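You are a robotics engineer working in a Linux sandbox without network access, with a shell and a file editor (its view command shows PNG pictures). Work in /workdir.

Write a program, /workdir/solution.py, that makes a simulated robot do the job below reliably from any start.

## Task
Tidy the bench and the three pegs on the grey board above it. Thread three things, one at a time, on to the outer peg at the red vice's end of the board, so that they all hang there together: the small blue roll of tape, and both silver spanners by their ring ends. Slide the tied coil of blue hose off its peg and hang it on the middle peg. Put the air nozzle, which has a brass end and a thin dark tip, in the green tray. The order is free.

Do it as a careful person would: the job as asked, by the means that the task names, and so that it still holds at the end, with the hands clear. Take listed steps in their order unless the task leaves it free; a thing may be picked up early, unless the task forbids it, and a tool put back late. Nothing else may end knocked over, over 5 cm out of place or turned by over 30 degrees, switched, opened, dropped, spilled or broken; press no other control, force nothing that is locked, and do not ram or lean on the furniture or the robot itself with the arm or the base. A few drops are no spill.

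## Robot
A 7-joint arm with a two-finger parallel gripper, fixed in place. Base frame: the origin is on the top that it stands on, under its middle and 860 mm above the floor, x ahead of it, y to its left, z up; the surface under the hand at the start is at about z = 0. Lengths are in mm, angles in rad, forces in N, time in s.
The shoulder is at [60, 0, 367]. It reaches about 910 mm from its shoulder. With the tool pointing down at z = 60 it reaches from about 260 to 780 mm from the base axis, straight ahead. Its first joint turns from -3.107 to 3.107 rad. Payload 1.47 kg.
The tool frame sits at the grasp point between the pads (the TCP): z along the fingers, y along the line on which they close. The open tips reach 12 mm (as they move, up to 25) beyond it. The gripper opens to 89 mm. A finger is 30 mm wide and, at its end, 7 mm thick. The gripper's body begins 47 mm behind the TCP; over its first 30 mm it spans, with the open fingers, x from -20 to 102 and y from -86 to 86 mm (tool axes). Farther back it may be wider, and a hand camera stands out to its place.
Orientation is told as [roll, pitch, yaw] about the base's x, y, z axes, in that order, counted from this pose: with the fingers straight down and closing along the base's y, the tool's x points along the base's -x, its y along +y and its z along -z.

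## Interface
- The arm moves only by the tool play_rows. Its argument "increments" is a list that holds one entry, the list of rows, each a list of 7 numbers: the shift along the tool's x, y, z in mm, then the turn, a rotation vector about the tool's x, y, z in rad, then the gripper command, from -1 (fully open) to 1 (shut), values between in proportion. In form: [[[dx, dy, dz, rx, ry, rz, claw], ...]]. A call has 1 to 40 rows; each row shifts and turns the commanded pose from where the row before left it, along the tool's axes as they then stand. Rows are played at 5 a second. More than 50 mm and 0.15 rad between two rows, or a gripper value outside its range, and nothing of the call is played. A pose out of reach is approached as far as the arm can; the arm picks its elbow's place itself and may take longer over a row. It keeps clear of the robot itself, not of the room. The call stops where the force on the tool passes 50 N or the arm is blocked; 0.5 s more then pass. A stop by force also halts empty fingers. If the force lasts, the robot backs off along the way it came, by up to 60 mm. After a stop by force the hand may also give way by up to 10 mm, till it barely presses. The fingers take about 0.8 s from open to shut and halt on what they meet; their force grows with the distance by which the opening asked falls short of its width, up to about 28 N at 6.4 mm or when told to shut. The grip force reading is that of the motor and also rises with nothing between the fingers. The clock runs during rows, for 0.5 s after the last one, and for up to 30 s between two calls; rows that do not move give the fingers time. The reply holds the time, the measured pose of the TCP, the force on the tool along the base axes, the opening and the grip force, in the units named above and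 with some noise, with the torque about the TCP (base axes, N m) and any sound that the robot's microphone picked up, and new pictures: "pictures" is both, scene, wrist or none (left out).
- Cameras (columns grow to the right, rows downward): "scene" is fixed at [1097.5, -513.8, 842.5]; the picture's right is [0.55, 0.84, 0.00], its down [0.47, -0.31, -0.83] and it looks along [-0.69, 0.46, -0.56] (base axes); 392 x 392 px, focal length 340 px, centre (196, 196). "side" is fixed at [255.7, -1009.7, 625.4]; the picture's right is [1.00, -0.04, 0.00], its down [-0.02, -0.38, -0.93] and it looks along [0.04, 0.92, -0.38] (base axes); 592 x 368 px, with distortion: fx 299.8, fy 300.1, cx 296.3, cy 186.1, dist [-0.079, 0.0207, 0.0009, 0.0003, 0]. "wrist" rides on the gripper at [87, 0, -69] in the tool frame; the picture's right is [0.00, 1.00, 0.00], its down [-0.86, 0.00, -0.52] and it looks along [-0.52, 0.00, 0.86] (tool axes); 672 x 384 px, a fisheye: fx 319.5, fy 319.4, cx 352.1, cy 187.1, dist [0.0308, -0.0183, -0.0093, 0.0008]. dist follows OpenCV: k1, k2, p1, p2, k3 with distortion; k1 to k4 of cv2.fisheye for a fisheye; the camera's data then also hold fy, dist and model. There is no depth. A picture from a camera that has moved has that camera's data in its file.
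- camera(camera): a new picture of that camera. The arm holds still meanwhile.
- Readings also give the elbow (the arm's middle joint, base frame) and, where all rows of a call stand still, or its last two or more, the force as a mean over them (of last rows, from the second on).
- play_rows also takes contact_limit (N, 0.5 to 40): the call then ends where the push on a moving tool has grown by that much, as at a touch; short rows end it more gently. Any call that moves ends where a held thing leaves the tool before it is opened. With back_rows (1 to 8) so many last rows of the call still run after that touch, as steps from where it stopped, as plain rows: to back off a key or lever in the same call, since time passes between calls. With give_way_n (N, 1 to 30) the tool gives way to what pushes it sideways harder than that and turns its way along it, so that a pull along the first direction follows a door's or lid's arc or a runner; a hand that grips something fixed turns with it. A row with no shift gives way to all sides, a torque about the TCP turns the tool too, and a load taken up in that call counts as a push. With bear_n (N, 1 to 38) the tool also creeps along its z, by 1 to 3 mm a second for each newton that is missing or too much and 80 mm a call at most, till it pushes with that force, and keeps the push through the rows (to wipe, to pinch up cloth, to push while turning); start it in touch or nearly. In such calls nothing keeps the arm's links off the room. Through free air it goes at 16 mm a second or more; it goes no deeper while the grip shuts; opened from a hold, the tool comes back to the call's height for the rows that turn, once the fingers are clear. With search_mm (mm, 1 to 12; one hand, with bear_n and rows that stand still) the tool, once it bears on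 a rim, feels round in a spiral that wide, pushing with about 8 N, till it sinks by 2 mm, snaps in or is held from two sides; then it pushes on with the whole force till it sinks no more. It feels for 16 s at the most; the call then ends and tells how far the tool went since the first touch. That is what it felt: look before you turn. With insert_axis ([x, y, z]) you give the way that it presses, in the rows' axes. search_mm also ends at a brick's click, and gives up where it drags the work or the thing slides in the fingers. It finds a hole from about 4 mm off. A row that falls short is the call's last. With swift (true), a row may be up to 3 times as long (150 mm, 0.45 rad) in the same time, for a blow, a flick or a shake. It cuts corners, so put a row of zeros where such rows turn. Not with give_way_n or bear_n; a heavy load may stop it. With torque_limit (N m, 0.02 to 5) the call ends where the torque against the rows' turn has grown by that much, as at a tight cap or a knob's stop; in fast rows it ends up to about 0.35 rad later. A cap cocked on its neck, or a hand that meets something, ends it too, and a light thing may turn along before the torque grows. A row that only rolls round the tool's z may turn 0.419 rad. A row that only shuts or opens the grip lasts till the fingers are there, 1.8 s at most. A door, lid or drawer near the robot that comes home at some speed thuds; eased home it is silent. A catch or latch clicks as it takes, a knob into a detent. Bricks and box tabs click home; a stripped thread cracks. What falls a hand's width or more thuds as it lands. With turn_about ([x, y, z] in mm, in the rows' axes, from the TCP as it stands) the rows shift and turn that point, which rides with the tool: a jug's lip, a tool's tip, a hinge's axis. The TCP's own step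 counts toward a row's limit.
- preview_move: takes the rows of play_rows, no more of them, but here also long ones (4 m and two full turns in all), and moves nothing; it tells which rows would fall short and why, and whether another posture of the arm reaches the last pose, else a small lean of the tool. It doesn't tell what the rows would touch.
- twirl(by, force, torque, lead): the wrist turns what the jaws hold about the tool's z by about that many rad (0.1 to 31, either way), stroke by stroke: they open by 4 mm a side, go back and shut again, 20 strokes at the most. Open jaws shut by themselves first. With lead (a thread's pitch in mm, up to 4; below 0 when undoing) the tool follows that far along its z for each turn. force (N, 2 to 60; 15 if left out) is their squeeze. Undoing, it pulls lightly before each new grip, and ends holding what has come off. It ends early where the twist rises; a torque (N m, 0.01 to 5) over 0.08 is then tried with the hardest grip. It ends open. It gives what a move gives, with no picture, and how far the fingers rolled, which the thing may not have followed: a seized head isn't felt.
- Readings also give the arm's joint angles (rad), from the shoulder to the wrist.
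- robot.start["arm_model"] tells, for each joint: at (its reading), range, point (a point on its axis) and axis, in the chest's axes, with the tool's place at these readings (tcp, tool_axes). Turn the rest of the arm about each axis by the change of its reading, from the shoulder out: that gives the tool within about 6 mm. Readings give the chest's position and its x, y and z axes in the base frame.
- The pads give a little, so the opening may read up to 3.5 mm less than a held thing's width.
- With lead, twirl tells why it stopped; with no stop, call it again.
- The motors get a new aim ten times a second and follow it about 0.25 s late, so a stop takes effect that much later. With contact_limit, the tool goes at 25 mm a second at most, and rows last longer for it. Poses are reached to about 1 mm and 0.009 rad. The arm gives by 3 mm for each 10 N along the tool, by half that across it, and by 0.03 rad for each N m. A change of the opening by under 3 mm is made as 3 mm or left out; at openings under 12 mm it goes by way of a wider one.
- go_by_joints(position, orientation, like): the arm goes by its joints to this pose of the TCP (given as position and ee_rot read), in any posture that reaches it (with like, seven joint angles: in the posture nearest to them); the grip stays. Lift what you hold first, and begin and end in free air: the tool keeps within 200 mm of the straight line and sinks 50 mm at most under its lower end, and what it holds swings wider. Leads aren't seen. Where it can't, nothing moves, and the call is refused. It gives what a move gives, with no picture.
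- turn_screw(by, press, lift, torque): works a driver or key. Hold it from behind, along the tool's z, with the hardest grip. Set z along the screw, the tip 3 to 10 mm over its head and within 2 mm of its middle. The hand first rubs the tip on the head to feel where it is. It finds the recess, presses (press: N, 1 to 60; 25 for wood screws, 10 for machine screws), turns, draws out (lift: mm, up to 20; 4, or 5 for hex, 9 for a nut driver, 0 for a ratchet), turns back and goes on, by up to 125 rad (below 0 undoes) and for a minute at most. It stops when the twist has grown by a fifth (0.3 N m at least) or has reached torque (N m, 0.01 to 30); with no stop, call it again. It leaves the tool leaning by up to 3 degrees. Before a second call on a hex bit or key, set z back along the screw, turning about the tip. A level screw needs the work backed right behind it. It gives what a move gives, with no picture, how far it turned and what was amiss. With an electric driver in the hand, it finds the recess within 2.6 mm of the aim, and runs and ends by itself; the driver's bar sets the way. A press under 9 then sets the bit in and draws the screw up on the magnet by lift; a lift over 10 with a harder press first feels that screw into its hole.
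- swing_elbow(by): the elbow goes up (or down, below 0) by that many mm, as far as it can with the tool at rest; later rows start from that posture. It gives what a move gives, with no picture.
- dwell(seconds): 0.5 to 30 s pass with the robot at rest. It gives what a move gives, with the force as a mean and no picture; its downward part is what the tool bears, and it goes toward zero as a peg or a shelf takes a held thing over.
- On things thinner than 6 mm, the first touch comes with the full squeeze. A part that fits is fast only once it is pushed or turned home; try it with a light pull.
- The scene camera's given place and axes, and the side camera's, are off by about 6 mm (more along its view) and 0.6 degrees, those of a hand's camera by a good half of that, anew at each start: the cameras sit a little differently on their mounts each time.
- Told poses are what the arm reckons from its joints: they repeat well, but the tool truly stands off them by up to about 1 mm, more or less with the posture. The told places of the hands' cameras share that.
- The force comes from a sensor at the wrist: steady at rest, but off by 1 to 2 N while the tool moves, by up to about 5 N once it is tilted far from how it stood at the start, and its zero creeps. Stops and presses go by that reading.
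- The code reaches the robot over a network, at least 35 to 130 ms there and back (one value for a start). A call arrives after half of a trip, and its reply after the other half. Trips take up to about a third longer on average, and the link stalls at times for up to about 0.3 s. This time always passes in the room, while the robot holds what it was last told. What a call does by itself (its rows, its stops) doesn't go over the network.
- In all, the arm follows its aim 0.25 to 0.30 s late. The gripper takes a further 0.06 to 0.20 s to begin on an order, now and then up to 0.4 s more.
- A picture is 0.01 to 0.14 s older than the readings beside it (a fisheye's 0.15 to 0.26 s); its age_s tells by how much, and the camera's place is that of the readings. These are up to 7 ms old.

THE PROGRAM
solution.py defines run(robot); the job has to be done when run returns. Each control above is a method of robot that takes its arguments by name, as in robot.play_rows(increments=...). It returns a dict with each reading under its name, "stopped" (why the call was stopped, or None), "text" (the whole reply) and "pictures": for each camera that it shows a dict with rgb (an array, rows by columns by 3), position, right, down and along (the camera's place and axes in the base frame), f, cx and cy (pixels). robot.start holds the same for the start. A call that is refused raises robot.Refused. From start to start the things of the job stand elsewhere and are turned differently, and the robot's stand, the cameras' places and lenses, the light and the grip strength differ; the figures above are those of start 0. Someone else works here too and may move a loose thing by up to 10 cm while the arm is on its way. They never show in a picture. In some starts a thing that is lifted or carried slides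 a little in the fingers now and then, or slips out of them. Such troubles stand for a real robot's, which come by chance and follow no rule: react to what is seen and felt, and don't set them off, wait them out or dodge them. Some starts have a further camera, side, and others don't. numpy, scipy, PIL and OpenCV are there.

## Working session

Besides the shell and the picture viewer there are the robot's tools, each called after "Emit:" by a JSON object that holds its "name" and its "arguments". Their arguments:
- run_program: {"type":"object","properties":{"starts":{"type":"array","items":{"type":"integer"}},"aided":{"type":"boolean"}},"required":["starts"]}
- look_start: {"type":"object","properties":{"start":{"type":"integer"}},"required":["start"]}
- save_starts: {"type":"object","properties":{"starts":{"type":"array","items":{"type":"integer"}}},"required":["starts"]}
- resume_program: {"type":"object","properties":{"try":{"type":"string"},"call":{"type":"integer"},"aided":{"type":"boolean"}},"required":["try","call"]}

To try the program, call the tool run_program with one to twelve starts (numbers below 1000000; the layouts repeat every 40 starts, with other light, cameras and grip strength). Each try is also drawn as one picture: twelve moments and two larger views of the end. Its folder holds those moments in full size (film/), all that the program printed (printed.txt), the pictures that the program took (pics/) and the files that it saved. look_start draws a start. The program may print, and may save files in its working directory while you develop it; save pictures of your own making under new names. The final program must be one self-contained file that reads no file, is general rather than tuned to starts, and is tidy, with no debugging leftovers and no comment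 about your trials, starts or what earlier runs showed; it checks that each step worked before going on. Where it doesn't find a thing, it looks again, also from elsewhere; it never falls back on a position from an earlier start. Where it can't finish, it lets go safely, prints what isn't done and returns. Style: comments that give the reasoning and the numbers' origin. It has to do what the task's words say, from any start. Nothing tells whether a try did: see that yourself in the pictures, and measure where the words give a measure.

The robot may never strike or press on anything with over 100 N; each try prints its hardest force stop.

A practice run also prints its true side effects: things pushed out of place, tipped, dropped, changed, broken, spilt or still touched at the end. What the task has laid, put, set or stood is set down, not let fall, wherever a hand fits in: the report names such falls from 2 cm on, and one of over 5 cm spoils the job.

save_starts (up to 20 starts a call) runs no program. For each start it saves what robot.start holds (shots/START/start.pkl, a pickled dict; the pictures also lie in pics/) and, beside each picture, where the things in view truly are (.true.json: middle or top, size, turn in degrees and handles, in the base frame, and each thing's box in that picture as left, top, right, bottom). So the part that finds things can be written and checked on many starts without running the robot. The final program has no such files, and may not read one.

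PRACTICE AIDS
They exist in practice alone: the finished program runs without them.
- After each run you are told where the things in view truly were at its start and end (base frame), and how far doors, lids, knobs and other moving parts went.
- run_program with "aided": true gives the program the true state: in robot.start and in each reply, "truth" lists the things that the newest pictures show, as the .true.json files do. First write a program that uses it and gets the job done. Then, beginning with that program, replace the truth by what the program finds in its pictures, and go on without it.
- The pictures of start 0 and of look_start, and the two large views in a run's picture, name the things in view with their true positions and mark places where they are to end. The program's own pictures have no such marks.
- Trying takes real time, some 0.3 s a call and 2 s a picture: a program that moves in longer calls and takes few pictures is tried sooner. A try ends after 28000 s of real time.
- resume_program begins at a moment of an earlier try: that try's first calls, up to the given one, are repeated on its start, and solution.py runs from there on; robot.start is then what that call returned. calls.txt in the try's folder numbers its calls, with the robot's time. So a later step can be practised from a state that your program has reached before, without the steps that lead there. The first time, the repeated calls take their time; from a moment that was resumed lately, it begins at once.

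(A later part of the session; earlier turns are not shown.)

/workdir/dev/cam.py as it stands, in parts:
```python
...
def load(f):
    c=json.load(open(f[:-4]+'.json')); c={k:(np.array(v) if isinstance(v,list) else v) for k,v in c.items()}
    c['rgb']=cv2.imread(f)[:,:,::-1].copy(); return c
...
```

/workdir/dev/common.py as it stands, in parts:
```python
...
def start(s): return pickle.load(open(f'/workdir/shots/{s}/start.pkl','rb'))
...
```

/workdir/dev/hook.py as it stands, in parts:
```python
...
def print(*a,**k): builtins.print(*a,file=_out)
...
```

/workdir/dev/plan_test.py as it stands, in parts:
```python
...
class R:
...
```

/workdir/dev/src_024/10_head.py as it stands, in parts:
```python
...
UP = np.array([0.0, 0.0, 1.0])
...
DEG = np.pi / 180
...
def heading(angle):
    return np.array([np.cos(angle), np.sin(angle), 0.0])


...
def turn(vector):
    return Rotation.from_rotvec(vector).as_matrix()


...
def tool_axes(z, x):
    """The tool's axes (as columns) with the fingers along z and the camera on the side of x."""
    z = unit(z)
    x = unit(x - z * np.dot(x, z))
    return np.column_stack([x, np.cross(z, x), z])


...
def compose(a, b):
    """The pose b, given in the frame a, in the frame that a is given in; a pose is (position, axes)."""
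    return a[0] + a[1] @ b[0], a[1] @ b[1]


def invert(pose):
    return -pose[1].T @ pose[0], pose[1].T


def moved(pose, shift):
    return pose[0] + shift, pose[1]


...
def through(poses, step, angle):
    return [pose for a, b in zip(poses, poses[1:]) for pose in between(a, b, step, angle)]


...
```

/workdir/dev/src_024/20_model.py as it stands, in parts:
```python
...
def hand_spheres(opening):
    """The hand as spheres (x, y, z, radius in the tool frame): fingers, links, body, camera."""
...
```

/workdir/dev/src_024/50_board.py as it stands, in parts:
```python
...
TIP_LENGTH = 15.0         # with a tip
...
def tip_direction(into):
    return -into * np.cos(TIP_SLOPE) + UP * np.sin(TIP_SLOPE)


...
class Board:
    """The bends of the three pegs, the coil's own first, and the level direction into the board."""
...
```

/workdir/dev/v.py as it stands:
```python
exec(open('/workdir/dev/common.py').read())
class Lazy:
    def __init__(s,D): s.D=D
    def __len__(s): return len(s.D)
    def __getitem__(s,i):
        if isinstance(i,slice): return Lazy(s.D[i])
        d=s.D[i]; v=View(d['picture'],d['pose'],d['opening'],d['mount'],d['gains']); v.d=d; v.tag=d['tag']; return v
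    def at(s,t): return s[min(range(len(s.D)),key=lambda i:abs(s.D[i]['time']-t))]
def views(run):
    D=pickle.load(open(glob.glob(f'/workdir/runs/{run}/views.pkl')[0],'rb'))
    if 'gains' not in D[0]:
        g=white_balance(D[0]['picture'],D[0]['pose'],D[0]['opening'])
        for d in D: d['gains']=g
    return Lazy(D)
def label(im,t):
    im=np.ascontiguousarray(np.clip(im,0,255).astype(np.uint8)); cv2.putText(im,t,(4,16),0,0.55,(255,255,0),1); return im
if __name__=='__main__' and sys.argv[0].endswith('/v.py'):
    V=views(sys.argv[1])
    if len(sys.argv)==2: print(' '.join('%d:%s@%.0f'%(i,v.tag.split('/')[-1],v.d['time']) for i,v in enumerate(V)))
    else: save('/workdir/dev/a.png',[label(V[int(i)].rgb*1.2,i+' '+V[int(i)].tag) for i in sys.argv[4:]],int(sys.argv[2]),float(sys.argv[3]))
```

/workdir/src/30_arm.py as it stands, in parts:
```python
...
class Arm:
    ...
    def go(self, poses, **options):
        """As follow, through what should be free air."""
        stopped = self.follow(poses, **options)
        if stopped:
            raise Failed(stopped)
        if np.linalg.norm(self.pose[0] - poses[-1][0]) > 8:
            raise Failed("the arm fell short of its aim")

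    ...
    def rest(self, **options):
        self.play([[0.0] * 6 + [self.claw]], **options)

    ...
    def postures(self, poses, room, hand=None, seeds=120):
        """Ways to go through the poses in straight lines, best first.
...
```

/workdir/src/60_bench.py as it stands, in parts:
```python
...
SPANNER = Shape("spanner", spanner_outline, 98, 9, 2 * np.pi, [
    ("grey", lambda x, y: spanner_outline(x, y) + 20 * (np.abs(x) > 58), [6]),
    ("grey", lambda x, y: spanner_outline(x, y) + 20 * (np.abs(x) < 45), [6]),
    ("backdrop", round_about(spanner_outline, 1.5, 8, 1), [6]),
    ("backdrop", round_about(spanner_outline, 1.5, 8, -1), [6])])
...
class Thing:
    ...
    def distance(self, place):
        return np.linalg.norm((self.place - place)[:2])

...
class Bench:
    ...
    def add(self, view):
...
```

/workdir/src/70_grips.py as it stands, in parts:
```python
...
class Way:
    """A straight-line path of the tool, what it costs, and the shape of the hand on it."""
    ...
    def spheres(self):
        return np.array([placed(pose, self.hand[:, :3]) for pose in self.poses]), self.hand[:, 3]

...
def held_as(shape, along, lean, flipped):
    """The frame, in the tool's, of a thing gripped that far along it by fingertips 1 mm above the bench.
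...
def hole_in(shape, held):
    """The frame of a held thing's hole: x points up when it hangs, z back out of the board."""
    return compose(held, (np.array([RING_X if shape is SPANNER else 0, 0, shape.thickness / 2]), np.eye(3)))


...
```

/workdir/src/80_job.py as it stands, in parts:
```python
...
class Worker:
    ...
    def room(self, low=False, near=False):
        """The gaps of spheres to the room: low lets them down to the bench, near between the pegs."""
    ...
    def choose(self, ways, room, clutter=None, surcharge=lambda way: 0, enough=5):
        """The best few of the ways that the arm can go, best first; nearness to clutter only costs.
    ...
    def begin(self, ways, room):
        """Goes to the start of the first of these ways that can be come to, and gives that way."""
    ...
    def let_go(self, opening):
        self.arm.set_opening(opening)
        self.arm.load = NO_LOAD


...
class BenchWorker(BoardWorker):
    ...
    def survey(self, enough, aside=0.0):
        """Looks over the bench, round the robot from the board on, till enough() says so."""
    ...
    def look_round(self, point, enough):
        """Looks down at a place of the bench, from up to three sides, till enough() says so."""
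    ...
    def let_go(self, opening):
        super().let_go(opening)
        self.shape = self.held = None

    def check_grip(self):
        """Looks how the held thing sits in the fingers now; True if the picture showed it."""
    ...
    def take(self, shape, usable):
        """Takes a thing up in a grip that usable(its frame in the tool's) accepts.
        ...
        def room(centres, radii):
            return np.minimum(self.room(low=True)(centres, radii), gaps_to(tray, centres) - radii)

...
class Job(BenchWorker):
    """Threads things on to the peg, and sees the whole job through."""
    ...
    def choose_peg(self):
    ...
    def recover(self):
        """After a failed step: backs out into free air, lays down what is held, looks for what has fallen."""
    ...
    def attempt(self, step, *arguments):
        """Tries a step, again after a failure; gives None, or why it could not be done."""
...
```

```bash
cd /workdir; ls runs/026_start91; cat dev/falls.py; python3 dev/falls.py 013 014 015 022 024 026 | cut -c1-120; grep -l "Not done" runs/0{14,15,22,24,26}_*/log.txt | while read f; do echo $f $(grep "Not done" $f | cut -c1-110); done
```

```text
calls.txt
film
film.png
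log.txt
pics
printed.txt
solution.py
views.pkl
import glob,re,sys
for f in sorted(sum([glob.glob('/workdir/runs/%s_*/log.txt'%r) for r in sys.argv[1:]],[])):
    L=open(f).read().splitlines(); last=None
    for i,l in enumerate(L):
        if ' ! ' in l and ('left the tool' in l or 'slipped' in l) and l[:6]!=last:
            last=l[:6]
            names=[m for m in L[i:i+6] if m[:6]==l[:6] and ' ! ' in m]
            kind=re.search(r'spanner|tape|nozzle|coil',' '.join(names[::-1])); kind=kind.group(0) if kind else '?'
            where=names[0].split('!')[1].split('(')[0].strip()
            if where=='begin': where+='/'+names[1].split('!')[1].split('(')[0].strip()
            r=next((m for m in L[i:] if ' round ' in m),'')
            at=re.search(r'round (\[[^\]]*\])',r); got=re.search(r"'%s': \[(.*?)\](, '|})"%kind,r)
            print(f.split('/')[-2],l[:6],kind,where,re.sub(r'\s+',' ',at.group(1)) if at else '',re.sub(r'\s+',' ',got.group(1)) if got else '')
013_start11  379.1 spanner thread [ 485.2 -419.7 438.4] '0.59 [ 539.4 -573.8 0. ]/-86'
013_start17  491.2 spanner pick [ 185.9 -514.3 83.1] '0.92 [ 190.9 -499.5 0. ]/-76', '0.90 [ 51.8 -308.3 0. ]/-58'
013_start17  542.8 spanner pick [ 195.3 -517.8 52.5] '0.92 [ 191.5 -499.7 0. ]/-76', '0.90 [ 51.8 -308.3 0. ]/-58'
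013_start34  444.2 spanner pick [412.2 -96.9 81.9] '0.91 [ 421.9 -110.9 0. ]/142', '0.86 [171.8 78. 0. ]/-22'
013_start39  839.8 spanner thread [468.4 504.5 409. ] 
014_start56  231.6 nozzle tidy_nozzle [535.3 218. 345.9] '0.80 [605.2 231.1 0. ]/19'
014_start74  257.3 nozzle take [549. 88.5 258.6] '0.97 [528.6 99.2 0. ]/-122'
014_start74  727.5 tape begin/thread [ 353.1 -102.1 311.3] '0.88 [ 337.2 -110.1 0. ]/0'
015_start40  300.4 nozzle take [589.9 -58.5 316. ] '0.94 [561.7 -48. 0. ]/15'
015_start42  189.3 nozzle take [477.6 452.9 74.5] '0.95 [498.3 474.2 0. ]/-131'
015_start42  239.0 nozzle take [482.1 454.3 92.5] '0.96 [588.2 444.3 0. ]/-86'
015_start42  399.0 ? lay_aside [499.1 399.7 293.3] '0.92 [505.9 427.7 0. ]/-175', '0.87 [226.8 88.8 0. ]/-5'
015_start42  476.0 spanner take [494.6 422.3 55.1] '0.92 [507.6 425.7 0. ]/-175', '0.87 [226.8 88.8 0. ]/-5'
015_start63  382.5 spanner begin/thread [570.2 453.9 486.9] 
015_start64  369.1 nozzle take [ 678.9 -124. 106.3] '0.79 [ 729. -150.5 0. ]/-151'
015_start69  321.5 spanner take [534.9 159.9 317.9] '0.87 [529.5 177.4 0. ]/5', '0.79 [329.4 79. 0. ]/59'
015_start69  476.3 spanner thread [568.9 507.3 420.2] 
015_start69  560.3 tape take [344.3 -62.6 301.2] '0.85 [302.2 -70.2 0. ]/0'
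015_start73  530.2 tape take [375.6 -10.4 154. ] '0.88 [373. -14.5 0. ]/0'
022_start46  194.4 nozzle take [336.7 196.6 93.3] '0.96 [305.6 204.9 0. ]/-70'
022_start46  473.7 spanner take [306.4 67.8 72.8] '0.91 [288.1 73. 0. ]/0'
022_start46  539.5 spanner begin/thread [462.3 332.4 435. ] '0.82 [635.3 334.2 0. ]/16'
022_start46  586.1 spanner take [623.2 330.5 96.4] '0.92 [625.5 317. 0. ]/-6'
022_start46  643.5 spanner begin/thread [627.3 303.7 332.5] '0.90 [614.1 293.3 0. ]/-5'
022_start46  689.2 spanner take [634.4 290.5 283. ] 
022_start48  204.2 nozzle take [414. 454.3 83.4] '0.98 [505.6 447. 0. ]/72'
022_start48  261.1 nozzle take [505.9 444.7 55. ] '0.96 [486.9 450.9 0. ]/79'
022_start52  200.8 nozzle take [ 601.3 -134. 172.5] '0.87 [628. -86.1 0. ]/155'
022_start54  183.9 nozzle take [512.1 302.5 307.9] '0.97 [513.4 258.8 0. ]/-72'
022_start55  267.0 spanner take [431.1 176.2 96.1] '0.88 [424.2 166.6 0. ]/59', '0.83 [255.7 119.8 0. ]/165'
022_start55  338.6 spanner thread [519.2 474.6 447.4] '0.83 [255.7 119.8 0. ]/165'
022_start55  425.1 spanner take [256.4 118.8 215.5] '0.74 [273.9 113.6 0. ]/169'
022_start55  502.0 spanner take [273.5 113.4 307.2] '0.76 [289.6 108.5 0. ]/175'
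022_start59  206.8 nozzle take [629.8 83.9 95.8] '0.95 [656.5 23.2 0. ]/22'
022_start59  345.5 nozzle survey [638.3 3.9 387.1] 
022_start59  922.5 spanner thread [518.7 535.5 403.2] 
022_start74  492.6 spanner lay_aside [496.6 -80.8 172.6] '0.89 [508.7 -57.6 0. ]/-135'
022_start74  588.5 spanner thread [615.4 94.1 422.1] 
024_start46  289.7 spanner take [319.7 60.2 84.9] '0.91 [299.5 70.6 0. ]/-21', '0.91 [510.6 209.1 0. ]/62'
024_start46  403.5 spanner take [365.3 116.5 82.1] '0.91 [510.6 209.1 0. ]/62', '0.90 [352. 122.4 0. ]/1'
024_start46  667.3 tape take [359.9 -76. 213.4] 
024_start60  201.3 nozzle take [520.2 226.3 97.2] '0.97 [588.3 207.7 0. ]/-109'
024_start62  191.5 nozzle take [570.4 489.5 48.1] '0.97 [555.6 491.7 0. ]/-17'
024_start62  544.7 tape begin/thread [446.4 251. 333.8] '0.90 [505.7 349. 0. ]/0'
024_start62  602.7 tape take [521.9 344. 300.2] '0.90 [544. 408.7 0. ]/0'
024_start62  660.2 tape begin/thread [461.9 398.1 433.2] '0.89 [458.8 407.7 0. ]/0'
024_start62  723.6 tape take [491.2 302.6 286.4] 
024_start65  335.8 spanner take [339.9 234.5 48.8] '0.89 [209. 127.5 0. ]/37', '0.85 [340.4 231.2 0. ]/121'
024_start65  507.3 spanner thread [520.4 474.5 447.5] 
024_start72  318.7 nozzle begin/tidy_nozzle [578.8 156.1 342.3] '0.98 [554.5 85.4 0. ]/59'
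024_start72  361.1 nozzle take [553.2 84.1 51.1] '0.98 [556.3 86.8 0. ]/56'
024_start72  613.0 spanner take [203.5 136.8 152.6] '0.90 [200. 177.4 0. ]/-161'
024_start72  678.4 spanner take [211.8 173.2 54. ] '0.90 [217.9 177.8 0. ]/-158'
024_start72  777.7 spanner begin/thread [469.3 451.2 485.4] 
024_start75  592.4 tape begin/thread [752.7 -7.8 452.3] 
024_start77  308.2 spanner thread [469.3 517. 414.7] '0.89 [557.1 142.3 0. ]/83'
026_start107  641.2 tape begin/thread [354.8 265.4 361.9] '0.72 [498.1 414.4]/0'
026_start107  707.4 tape take [499.3 414.8 202.7] '0.86 [478.2 384.5]/0'
026_start86  217.9 nozzle take [337. 197.7 65.4] '0.98 [328.3 193.3]/-53'
026_start91  435.1 spanner thread [ 499.3 -419.2 424.7] 
runs/014_start74/log.txt Not done: the nozzle in the tray (stopped in row 19: the force on the tool changed by as much as was asked; th
runs/015_start45/log.txt Not done: both spanners on the peg (the spanner was never where it had been seen)
runs/015_start50/log.txt Not done: the nozzle in the tray (stopped in row 21: the force on the tool changed by as much as was asked; th
runs/015_start63/log.txt Not done: both spanners on the peg (no spanner is to be seen on the bench)
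runs/022_start46/log.txt Not done: both spanners on the peg (no spanner is to be seen on the bench)
runs/022_start55/log.txt Not done: both spanners on the peg (no spanner is to be seen on the bench)
runs/022_start59/log.txt Not done: the nozzle in the tray (no tray is to be seen on the bench)
runs/024_start46/log.txt Not done: the tape on the peg (the arm has no way there)
runs/024_start62/log.txt Not done: the tape on the peg (the arm has no way there)
runs/024_start65/log.txt Not done: both spanners on the peg (no spanner is to be seen on the bench)
runs/024_start72/log.txt Not done: both spanners on the peg (the spanner was never where it had been seen)
runs/024_start75/log.txt Not done: the tape on the peg (the arm has no way there)
runs/026_start91/log.txt Not done: both spanners on the peg (no spanner is to be seen on the bench)
```

View /workdir/runs/026_start91/film.png

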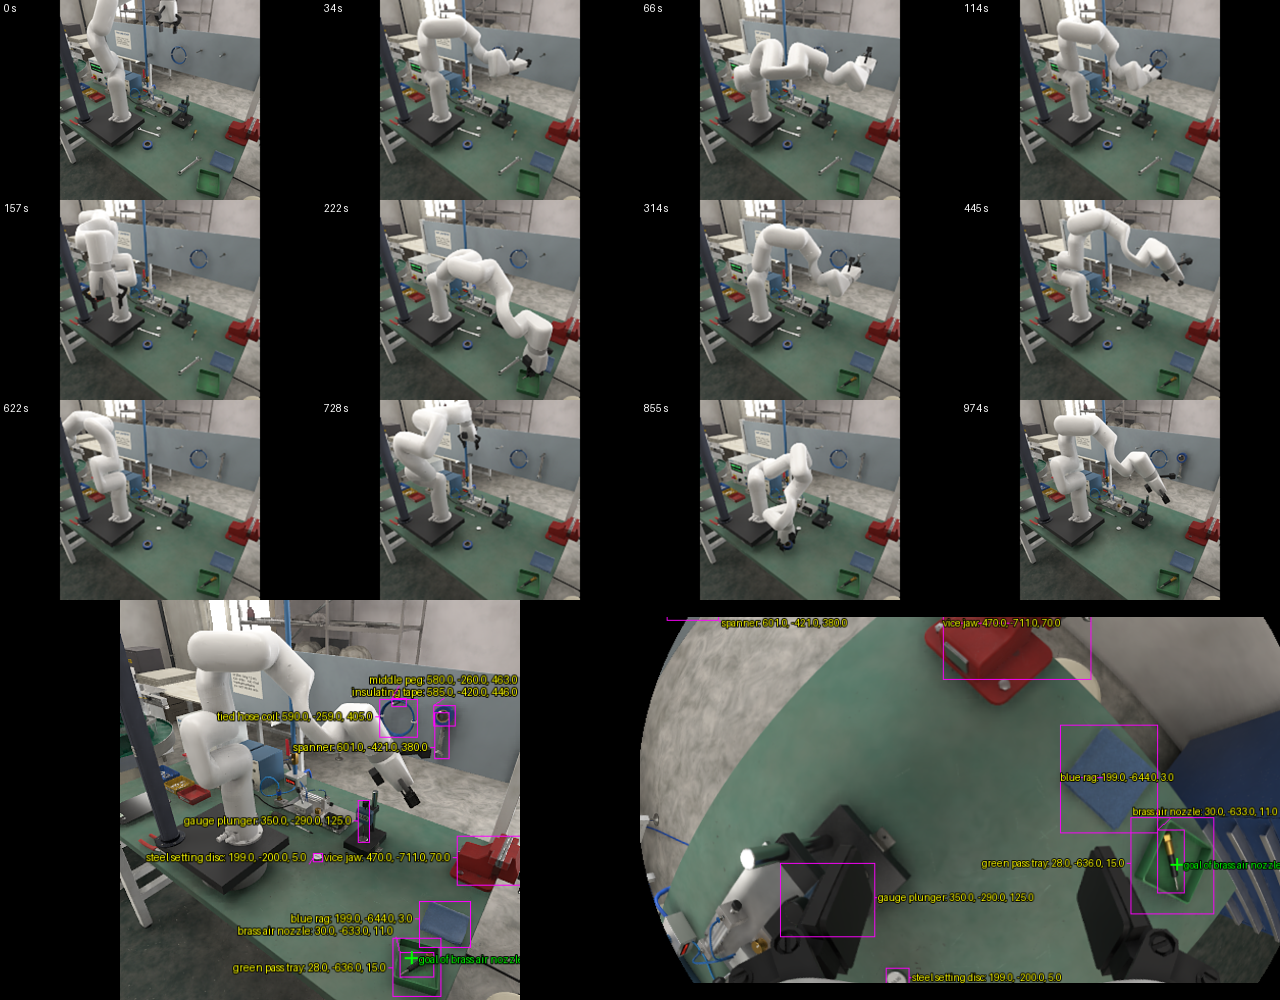

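```bash
cd /workdir; cat dev/drop.py; cat runs/025_start15/printed.txt | head -30
```

```text
# ---- DROP PROBE
def _probe(robot):
    J=Job(robot); J.attempt(J.find_board); J.survey(lambda: len(J.seen[SPANNER])>1); J.choose_peg()
    bend,into=J.board.bends[J.peg],J.board.into; res=[]; k=[int(abs(robot.start['position'][0])*10)%3]
    P=(-15,0,25)
    def ways(held):
        out=[]
        for back in (190,150,110):
            axes=turn(np.cross(UP,into)*P[k[0]%3]*DEG)@tool_axes(-into,UP)
            pose=compose((bend-back*into+20*UP-70*J.board.across,axes),invert(hole_in(SPANNER,held)))
            out.append(Way(-back/50,[moved(pose,20*UP),pose],hand_spheres(26),opening=30))
        return J.choose(out,J.room(near=True),enough=1)
    def spanners():
        T=robot.camera(camera='scene').get('truth',[])+J.arm.reading.get('truth',[])
        return [np.array(t.get('centre',t.get('top'))) for t in T if 'spanner' in t['name']]
    def once():
        J.take(SPANNER,lambda held: bool(ways(held)))
        way=J.begin(ways(J.held),J.room(near=True)); J.arm.go(way.path[1:])
        at=compose(J.arm.pose,hole_in(SPANNER,J.held))[0]; others=[f[0] for _,f in J.seen[SPANNER]]
        J.let_go(20); J.arm.rest(); J.arm.rest(); J.way=None
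        n=len(J.seen[SPANNER]); J.lost_at[SPANNER]=at; J.look_round(at,lambda: len(J.seen[SPANNER])>n)
        Q=[p for p in spanners() if all(np.linalg.norm((p-o)[:2])>15 for o in others)][:1]
        res.append('pitch %d back %d found %d landed(in,side,z) %s'%(P[k[0]%3],(bend-at)@into,len(J.seen[SPANNER])>n,[np.round([(p-at)@into,(p-at)@np.cross(into,UP),p[2]]).astype(int).tolist() for p in Q]))
        if len(J.seen[SPANNER])>n: J.seen[SPANNER].sort(key=lambda s:np.linalg.norm(s[1][0]-at))
        k[0]+=1
    for _ in range(9):
        if not J.seen[SPANNER]: break
        try: once()
        except Failed as e:
            res.append(str(e)[:40])
            try: J.recover()
            except Failed: break
    builtins.print('\n'.join(res))
_run=_probe
pitch 25 back 190 found 1 landed(in,side,z) [[50, 178, 4]]
pitch -15 back 190 found 1 landed(in,side,z) [[-81, 96, 4]]
pitch 0 back 190 found 1 landed(in,side,z) [[-12, 88, 4]]
the fingers came down on something besid
the fingers came down on something besid
the fingers came down on something besid
the fingers came down on something besid
the fingers came down on something besid
the fingers came down on something besid
 433.4  ! take(spanner ) Failed('the fingers came down on something beside the spanner')
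 469.3  ! take(spanner ) Failed('the fingers came down on something beside the spanner')
 516.5  ! take(spanner ) Failed('the fingers came down on something beside the spanner')
 551.6  ! take(spanner ) Failed('the fingers came down on something beside the spanner')
 587.4  ! take(spanner ) Failed('the fingers came down on something beside the spanner')
 633.2  ! take(spanner ) Failed('the fingers came down on something beside the spanner')
 646.0  END views 44 cpu 88
```

```bash
cd /workdir; cat > dev/drop.py <<'E'

# ---- DROP PROBE
def _probe(robot):
    J=Job(robot); J.attempt(J.find_board); J.survey(lambda: len(J.seen[SPANNER])>1); J.choose_peg()
    bend,into=J.board.bends[J.peg],J.board.into; res=[]; k=[int(abs(robot.start['position'][0])*10)%5]
    outer=np.sign(np.cross(into,UP)@(bend-J.board.bends[1]))
    P=((88,-10),(0,-14),(70,0),(88,15),(50,-10))
    def ways(held):
        out=[]; roll,pitch=P[k[0]%5]
        for back in (170,130,210):
            axes=turn(np.cross(UP,into)*pitch*DEG)@tool_axes(-into,UP)@turn(UP*outer*roll*DEG)
            pose=compose((bend-back*into+15*UP,axes),invert(hole_in(SPANNER,held)))
            out.append(Way(abs(back-170)/50,[moved(pose,20*UP),pose],hand_spheres(26),opening=30))
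        return J.choose(out,J.room(near=True),enough=1)
    def spanners():
        T=J.arm.reading.get('truth',[])+robot.camera(camera='scene').get('truth',[])
        return [np.array(t.get('centre',t.get('top'))) for t in T if 'spanner' in t['name']]
    def once():
        J.take(SPANNER,lambda held: bool(ways(held)))
        way=J.begin(ways(J.held),J.room(near=True)); J.arm.go(way.path[1:]); J.check_grip()
        at=compose(J.arm.pose,hole_in(SPANNER,J.held))[0]; others=[t.place for t in J.seen[SPANNER]]
        J.let_go(40); J.arm.rest(); J.arm.rest(); J.way=None
        n=len(J.seen[SPANNER]); J.lost_at[SPANNER]=at; J.look_round(at,lambda: len(J.seen[SPANNER])>n)
        Q=[p for p in spanners() if all(np.linalg.norm((p-o)[:2])>15 for o in others)][:1]
        res.append('roll %d pitch %d f%d %s'%(*P[k[0]%5],len(J.seen[SPANNER])>n,[np.round([(p-at)@into,(p-at)@np.cross(into,UP)*outer,p[2]]).astype(int).tolist() for p in Q]))
        if len(J.seen[SPANNER])>n: J.seen[SPANNER].sort(key=lambda t:t.distance(at))
        k[0]+=1
    fails=0
    for _ in range(7):
        if not J.seen[SPANNER] or fails>2: break
        try: once()
        except Failed as e:
            res.append(str(e)[:40]); fails+=1
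            try: J.recover()
            except Failed: break
    builtins.print('\n'.join(res))
_run=_probe
E
cat > dev/t.py <<'E'
exec(open('/workdir/dev/plan_test.py').read().split("if __name__")[0])
def thr(hole, bend, into, depth, roll, back, lean):
    tip = tip_direction(into); end = bend + TIP_LENGTH * tip
    stations = [(bend - back * into + 75 * UP, -lean,roll), (end - 17 * into, -lean,roll), (end - 5.5 * into, 0,roll),
                (end - 5 * tip, 24,roll), (bend + 0.5 * UP, 18,roll), (bend + 8 * into, 5,roll), (bend+12*into,0,roll),(bend+12*into,0,0),(bend + depth * into, 0,0)]
    frames = [(point, turn(np.cross(UP, into) * pitch * DEG) @ tool_axes(-into, UP) @ turn(UP * r)) for point, pitch,r in stations]
    return [compose(frame, invert(hole)) for frame in frames[:2] + through(frames[1:], 100, 9 * DEG)]
done=set()
for s in range(40):
    T={}
    for f in glob.glob(f'/workdir/shots/*/pics/*.true.json'):
        if int(f.split('/')[3])%40==s:
            for t in json.load(open(f))['things']: T[t['name']]=t
    t=T.get('right peg') or T['middle peg']; a=t['yaw']*DEG; into=heading(a+np.pi/2); ac=heading(a)
    p=np.array(t['top'])+(0 if 'right peg' in T else 160*ac)-35*into-3*UP
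    key=(round(t['yaw']),round(p@ac/10))
    if key in done: continue
    done.add(key)
    r=R(); r.start=start(s); J=Job(r); J.board=Board([p-320*ac,p-160*ac,p],into); J.peg=2; out=[]
    outer=np.sign(np.cross(into,UP)@ac)
    for lean in (0,15,-15,30):
        held=held_as(SPANNER,20,lean*DEG,0); o=''
        for roll,back,ln in ((85,150,5),(70,150,5),(50,150,10),(0,150,14),(0,75,0)):
            w=Way(0,thr(hole_in(SPANNER,held),p,into,52,outer*roll*DEG,back,ln),hand_spheres(27))
            c,rad=w.spheres(); ok=J.room(near=True)(c,rad).min()>0
            P=J.arm.postures(w.path,J.room(near=True),w.hand,seeds=80) if ok else []
            o+=' %2d'%len(P) if ok else '  x'
        out.append(o+' |')
    print('%2d'%s,key,outer,*out,flush=True)
E
time python3 dev/t.py
```

```text
 0 (-45, 47) 1.0   1  5 10  7 14 |   1  1  0  0  3 |  10 14  8 24 22 |   0  0  0  0  0 |
 1 (0, 42) 1.0   9  5  5 22 36 |   0  1  2  0 14 |   4 13 10 29 29 |   0  0  0  0  0 |
 2 (0, 47) 1.0   2  5  8 26 39 |   0  2  2  0 18 |   4 12  7 32 33 |   0  0  0  0  0 |
 5 (0, 57) 1.0   2  6  5 10 16 |   0  3  4  0  4 |   0  2  5  8 15 |   0  0  0  0  0 |
10 (0, 52) 1.0   2  1  3 27 38 |   1  2  5  0 19 |   6 13  5 30 29 |   0  0  0  0  0 |
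11 (-90, 42) 1.0  14  3  6  6 12 |   0  0  2  0  6 |   9 13 11 18 20 |   0  0  0  0  0 |
12 (-45, 52) 1.0   1  1  2 11 11 |   0  0  1  0  4 |   7 11  7 14 11 |   0  0  0  0  0 |
17 (-90, 57) 1.0   2  0  5  8  6 |   0  0 10  0  7 |   1  2 12 11 13 |   0  0  0  0  0 |
27 (-135, -13) 1.0   1  3  1  0 20 |   0  0  0  0  6 |  10  7  8  3 10 |   0  0  0  0  0 |
34 (-45, 37) 1.0  10  7  2 10 22 |   0  0  1  0  7 |  17 21 14 36 33 |   0  0  0  0  0 |
real	0m14.607s
user	0m14.556s
sys	0m0.152s
```

```bash
cd /workdir; cat src/*.py dev/hook.py dev/drop.py > solution.py; python3 -m py_compile solution.py
```

```text
(no output)
```

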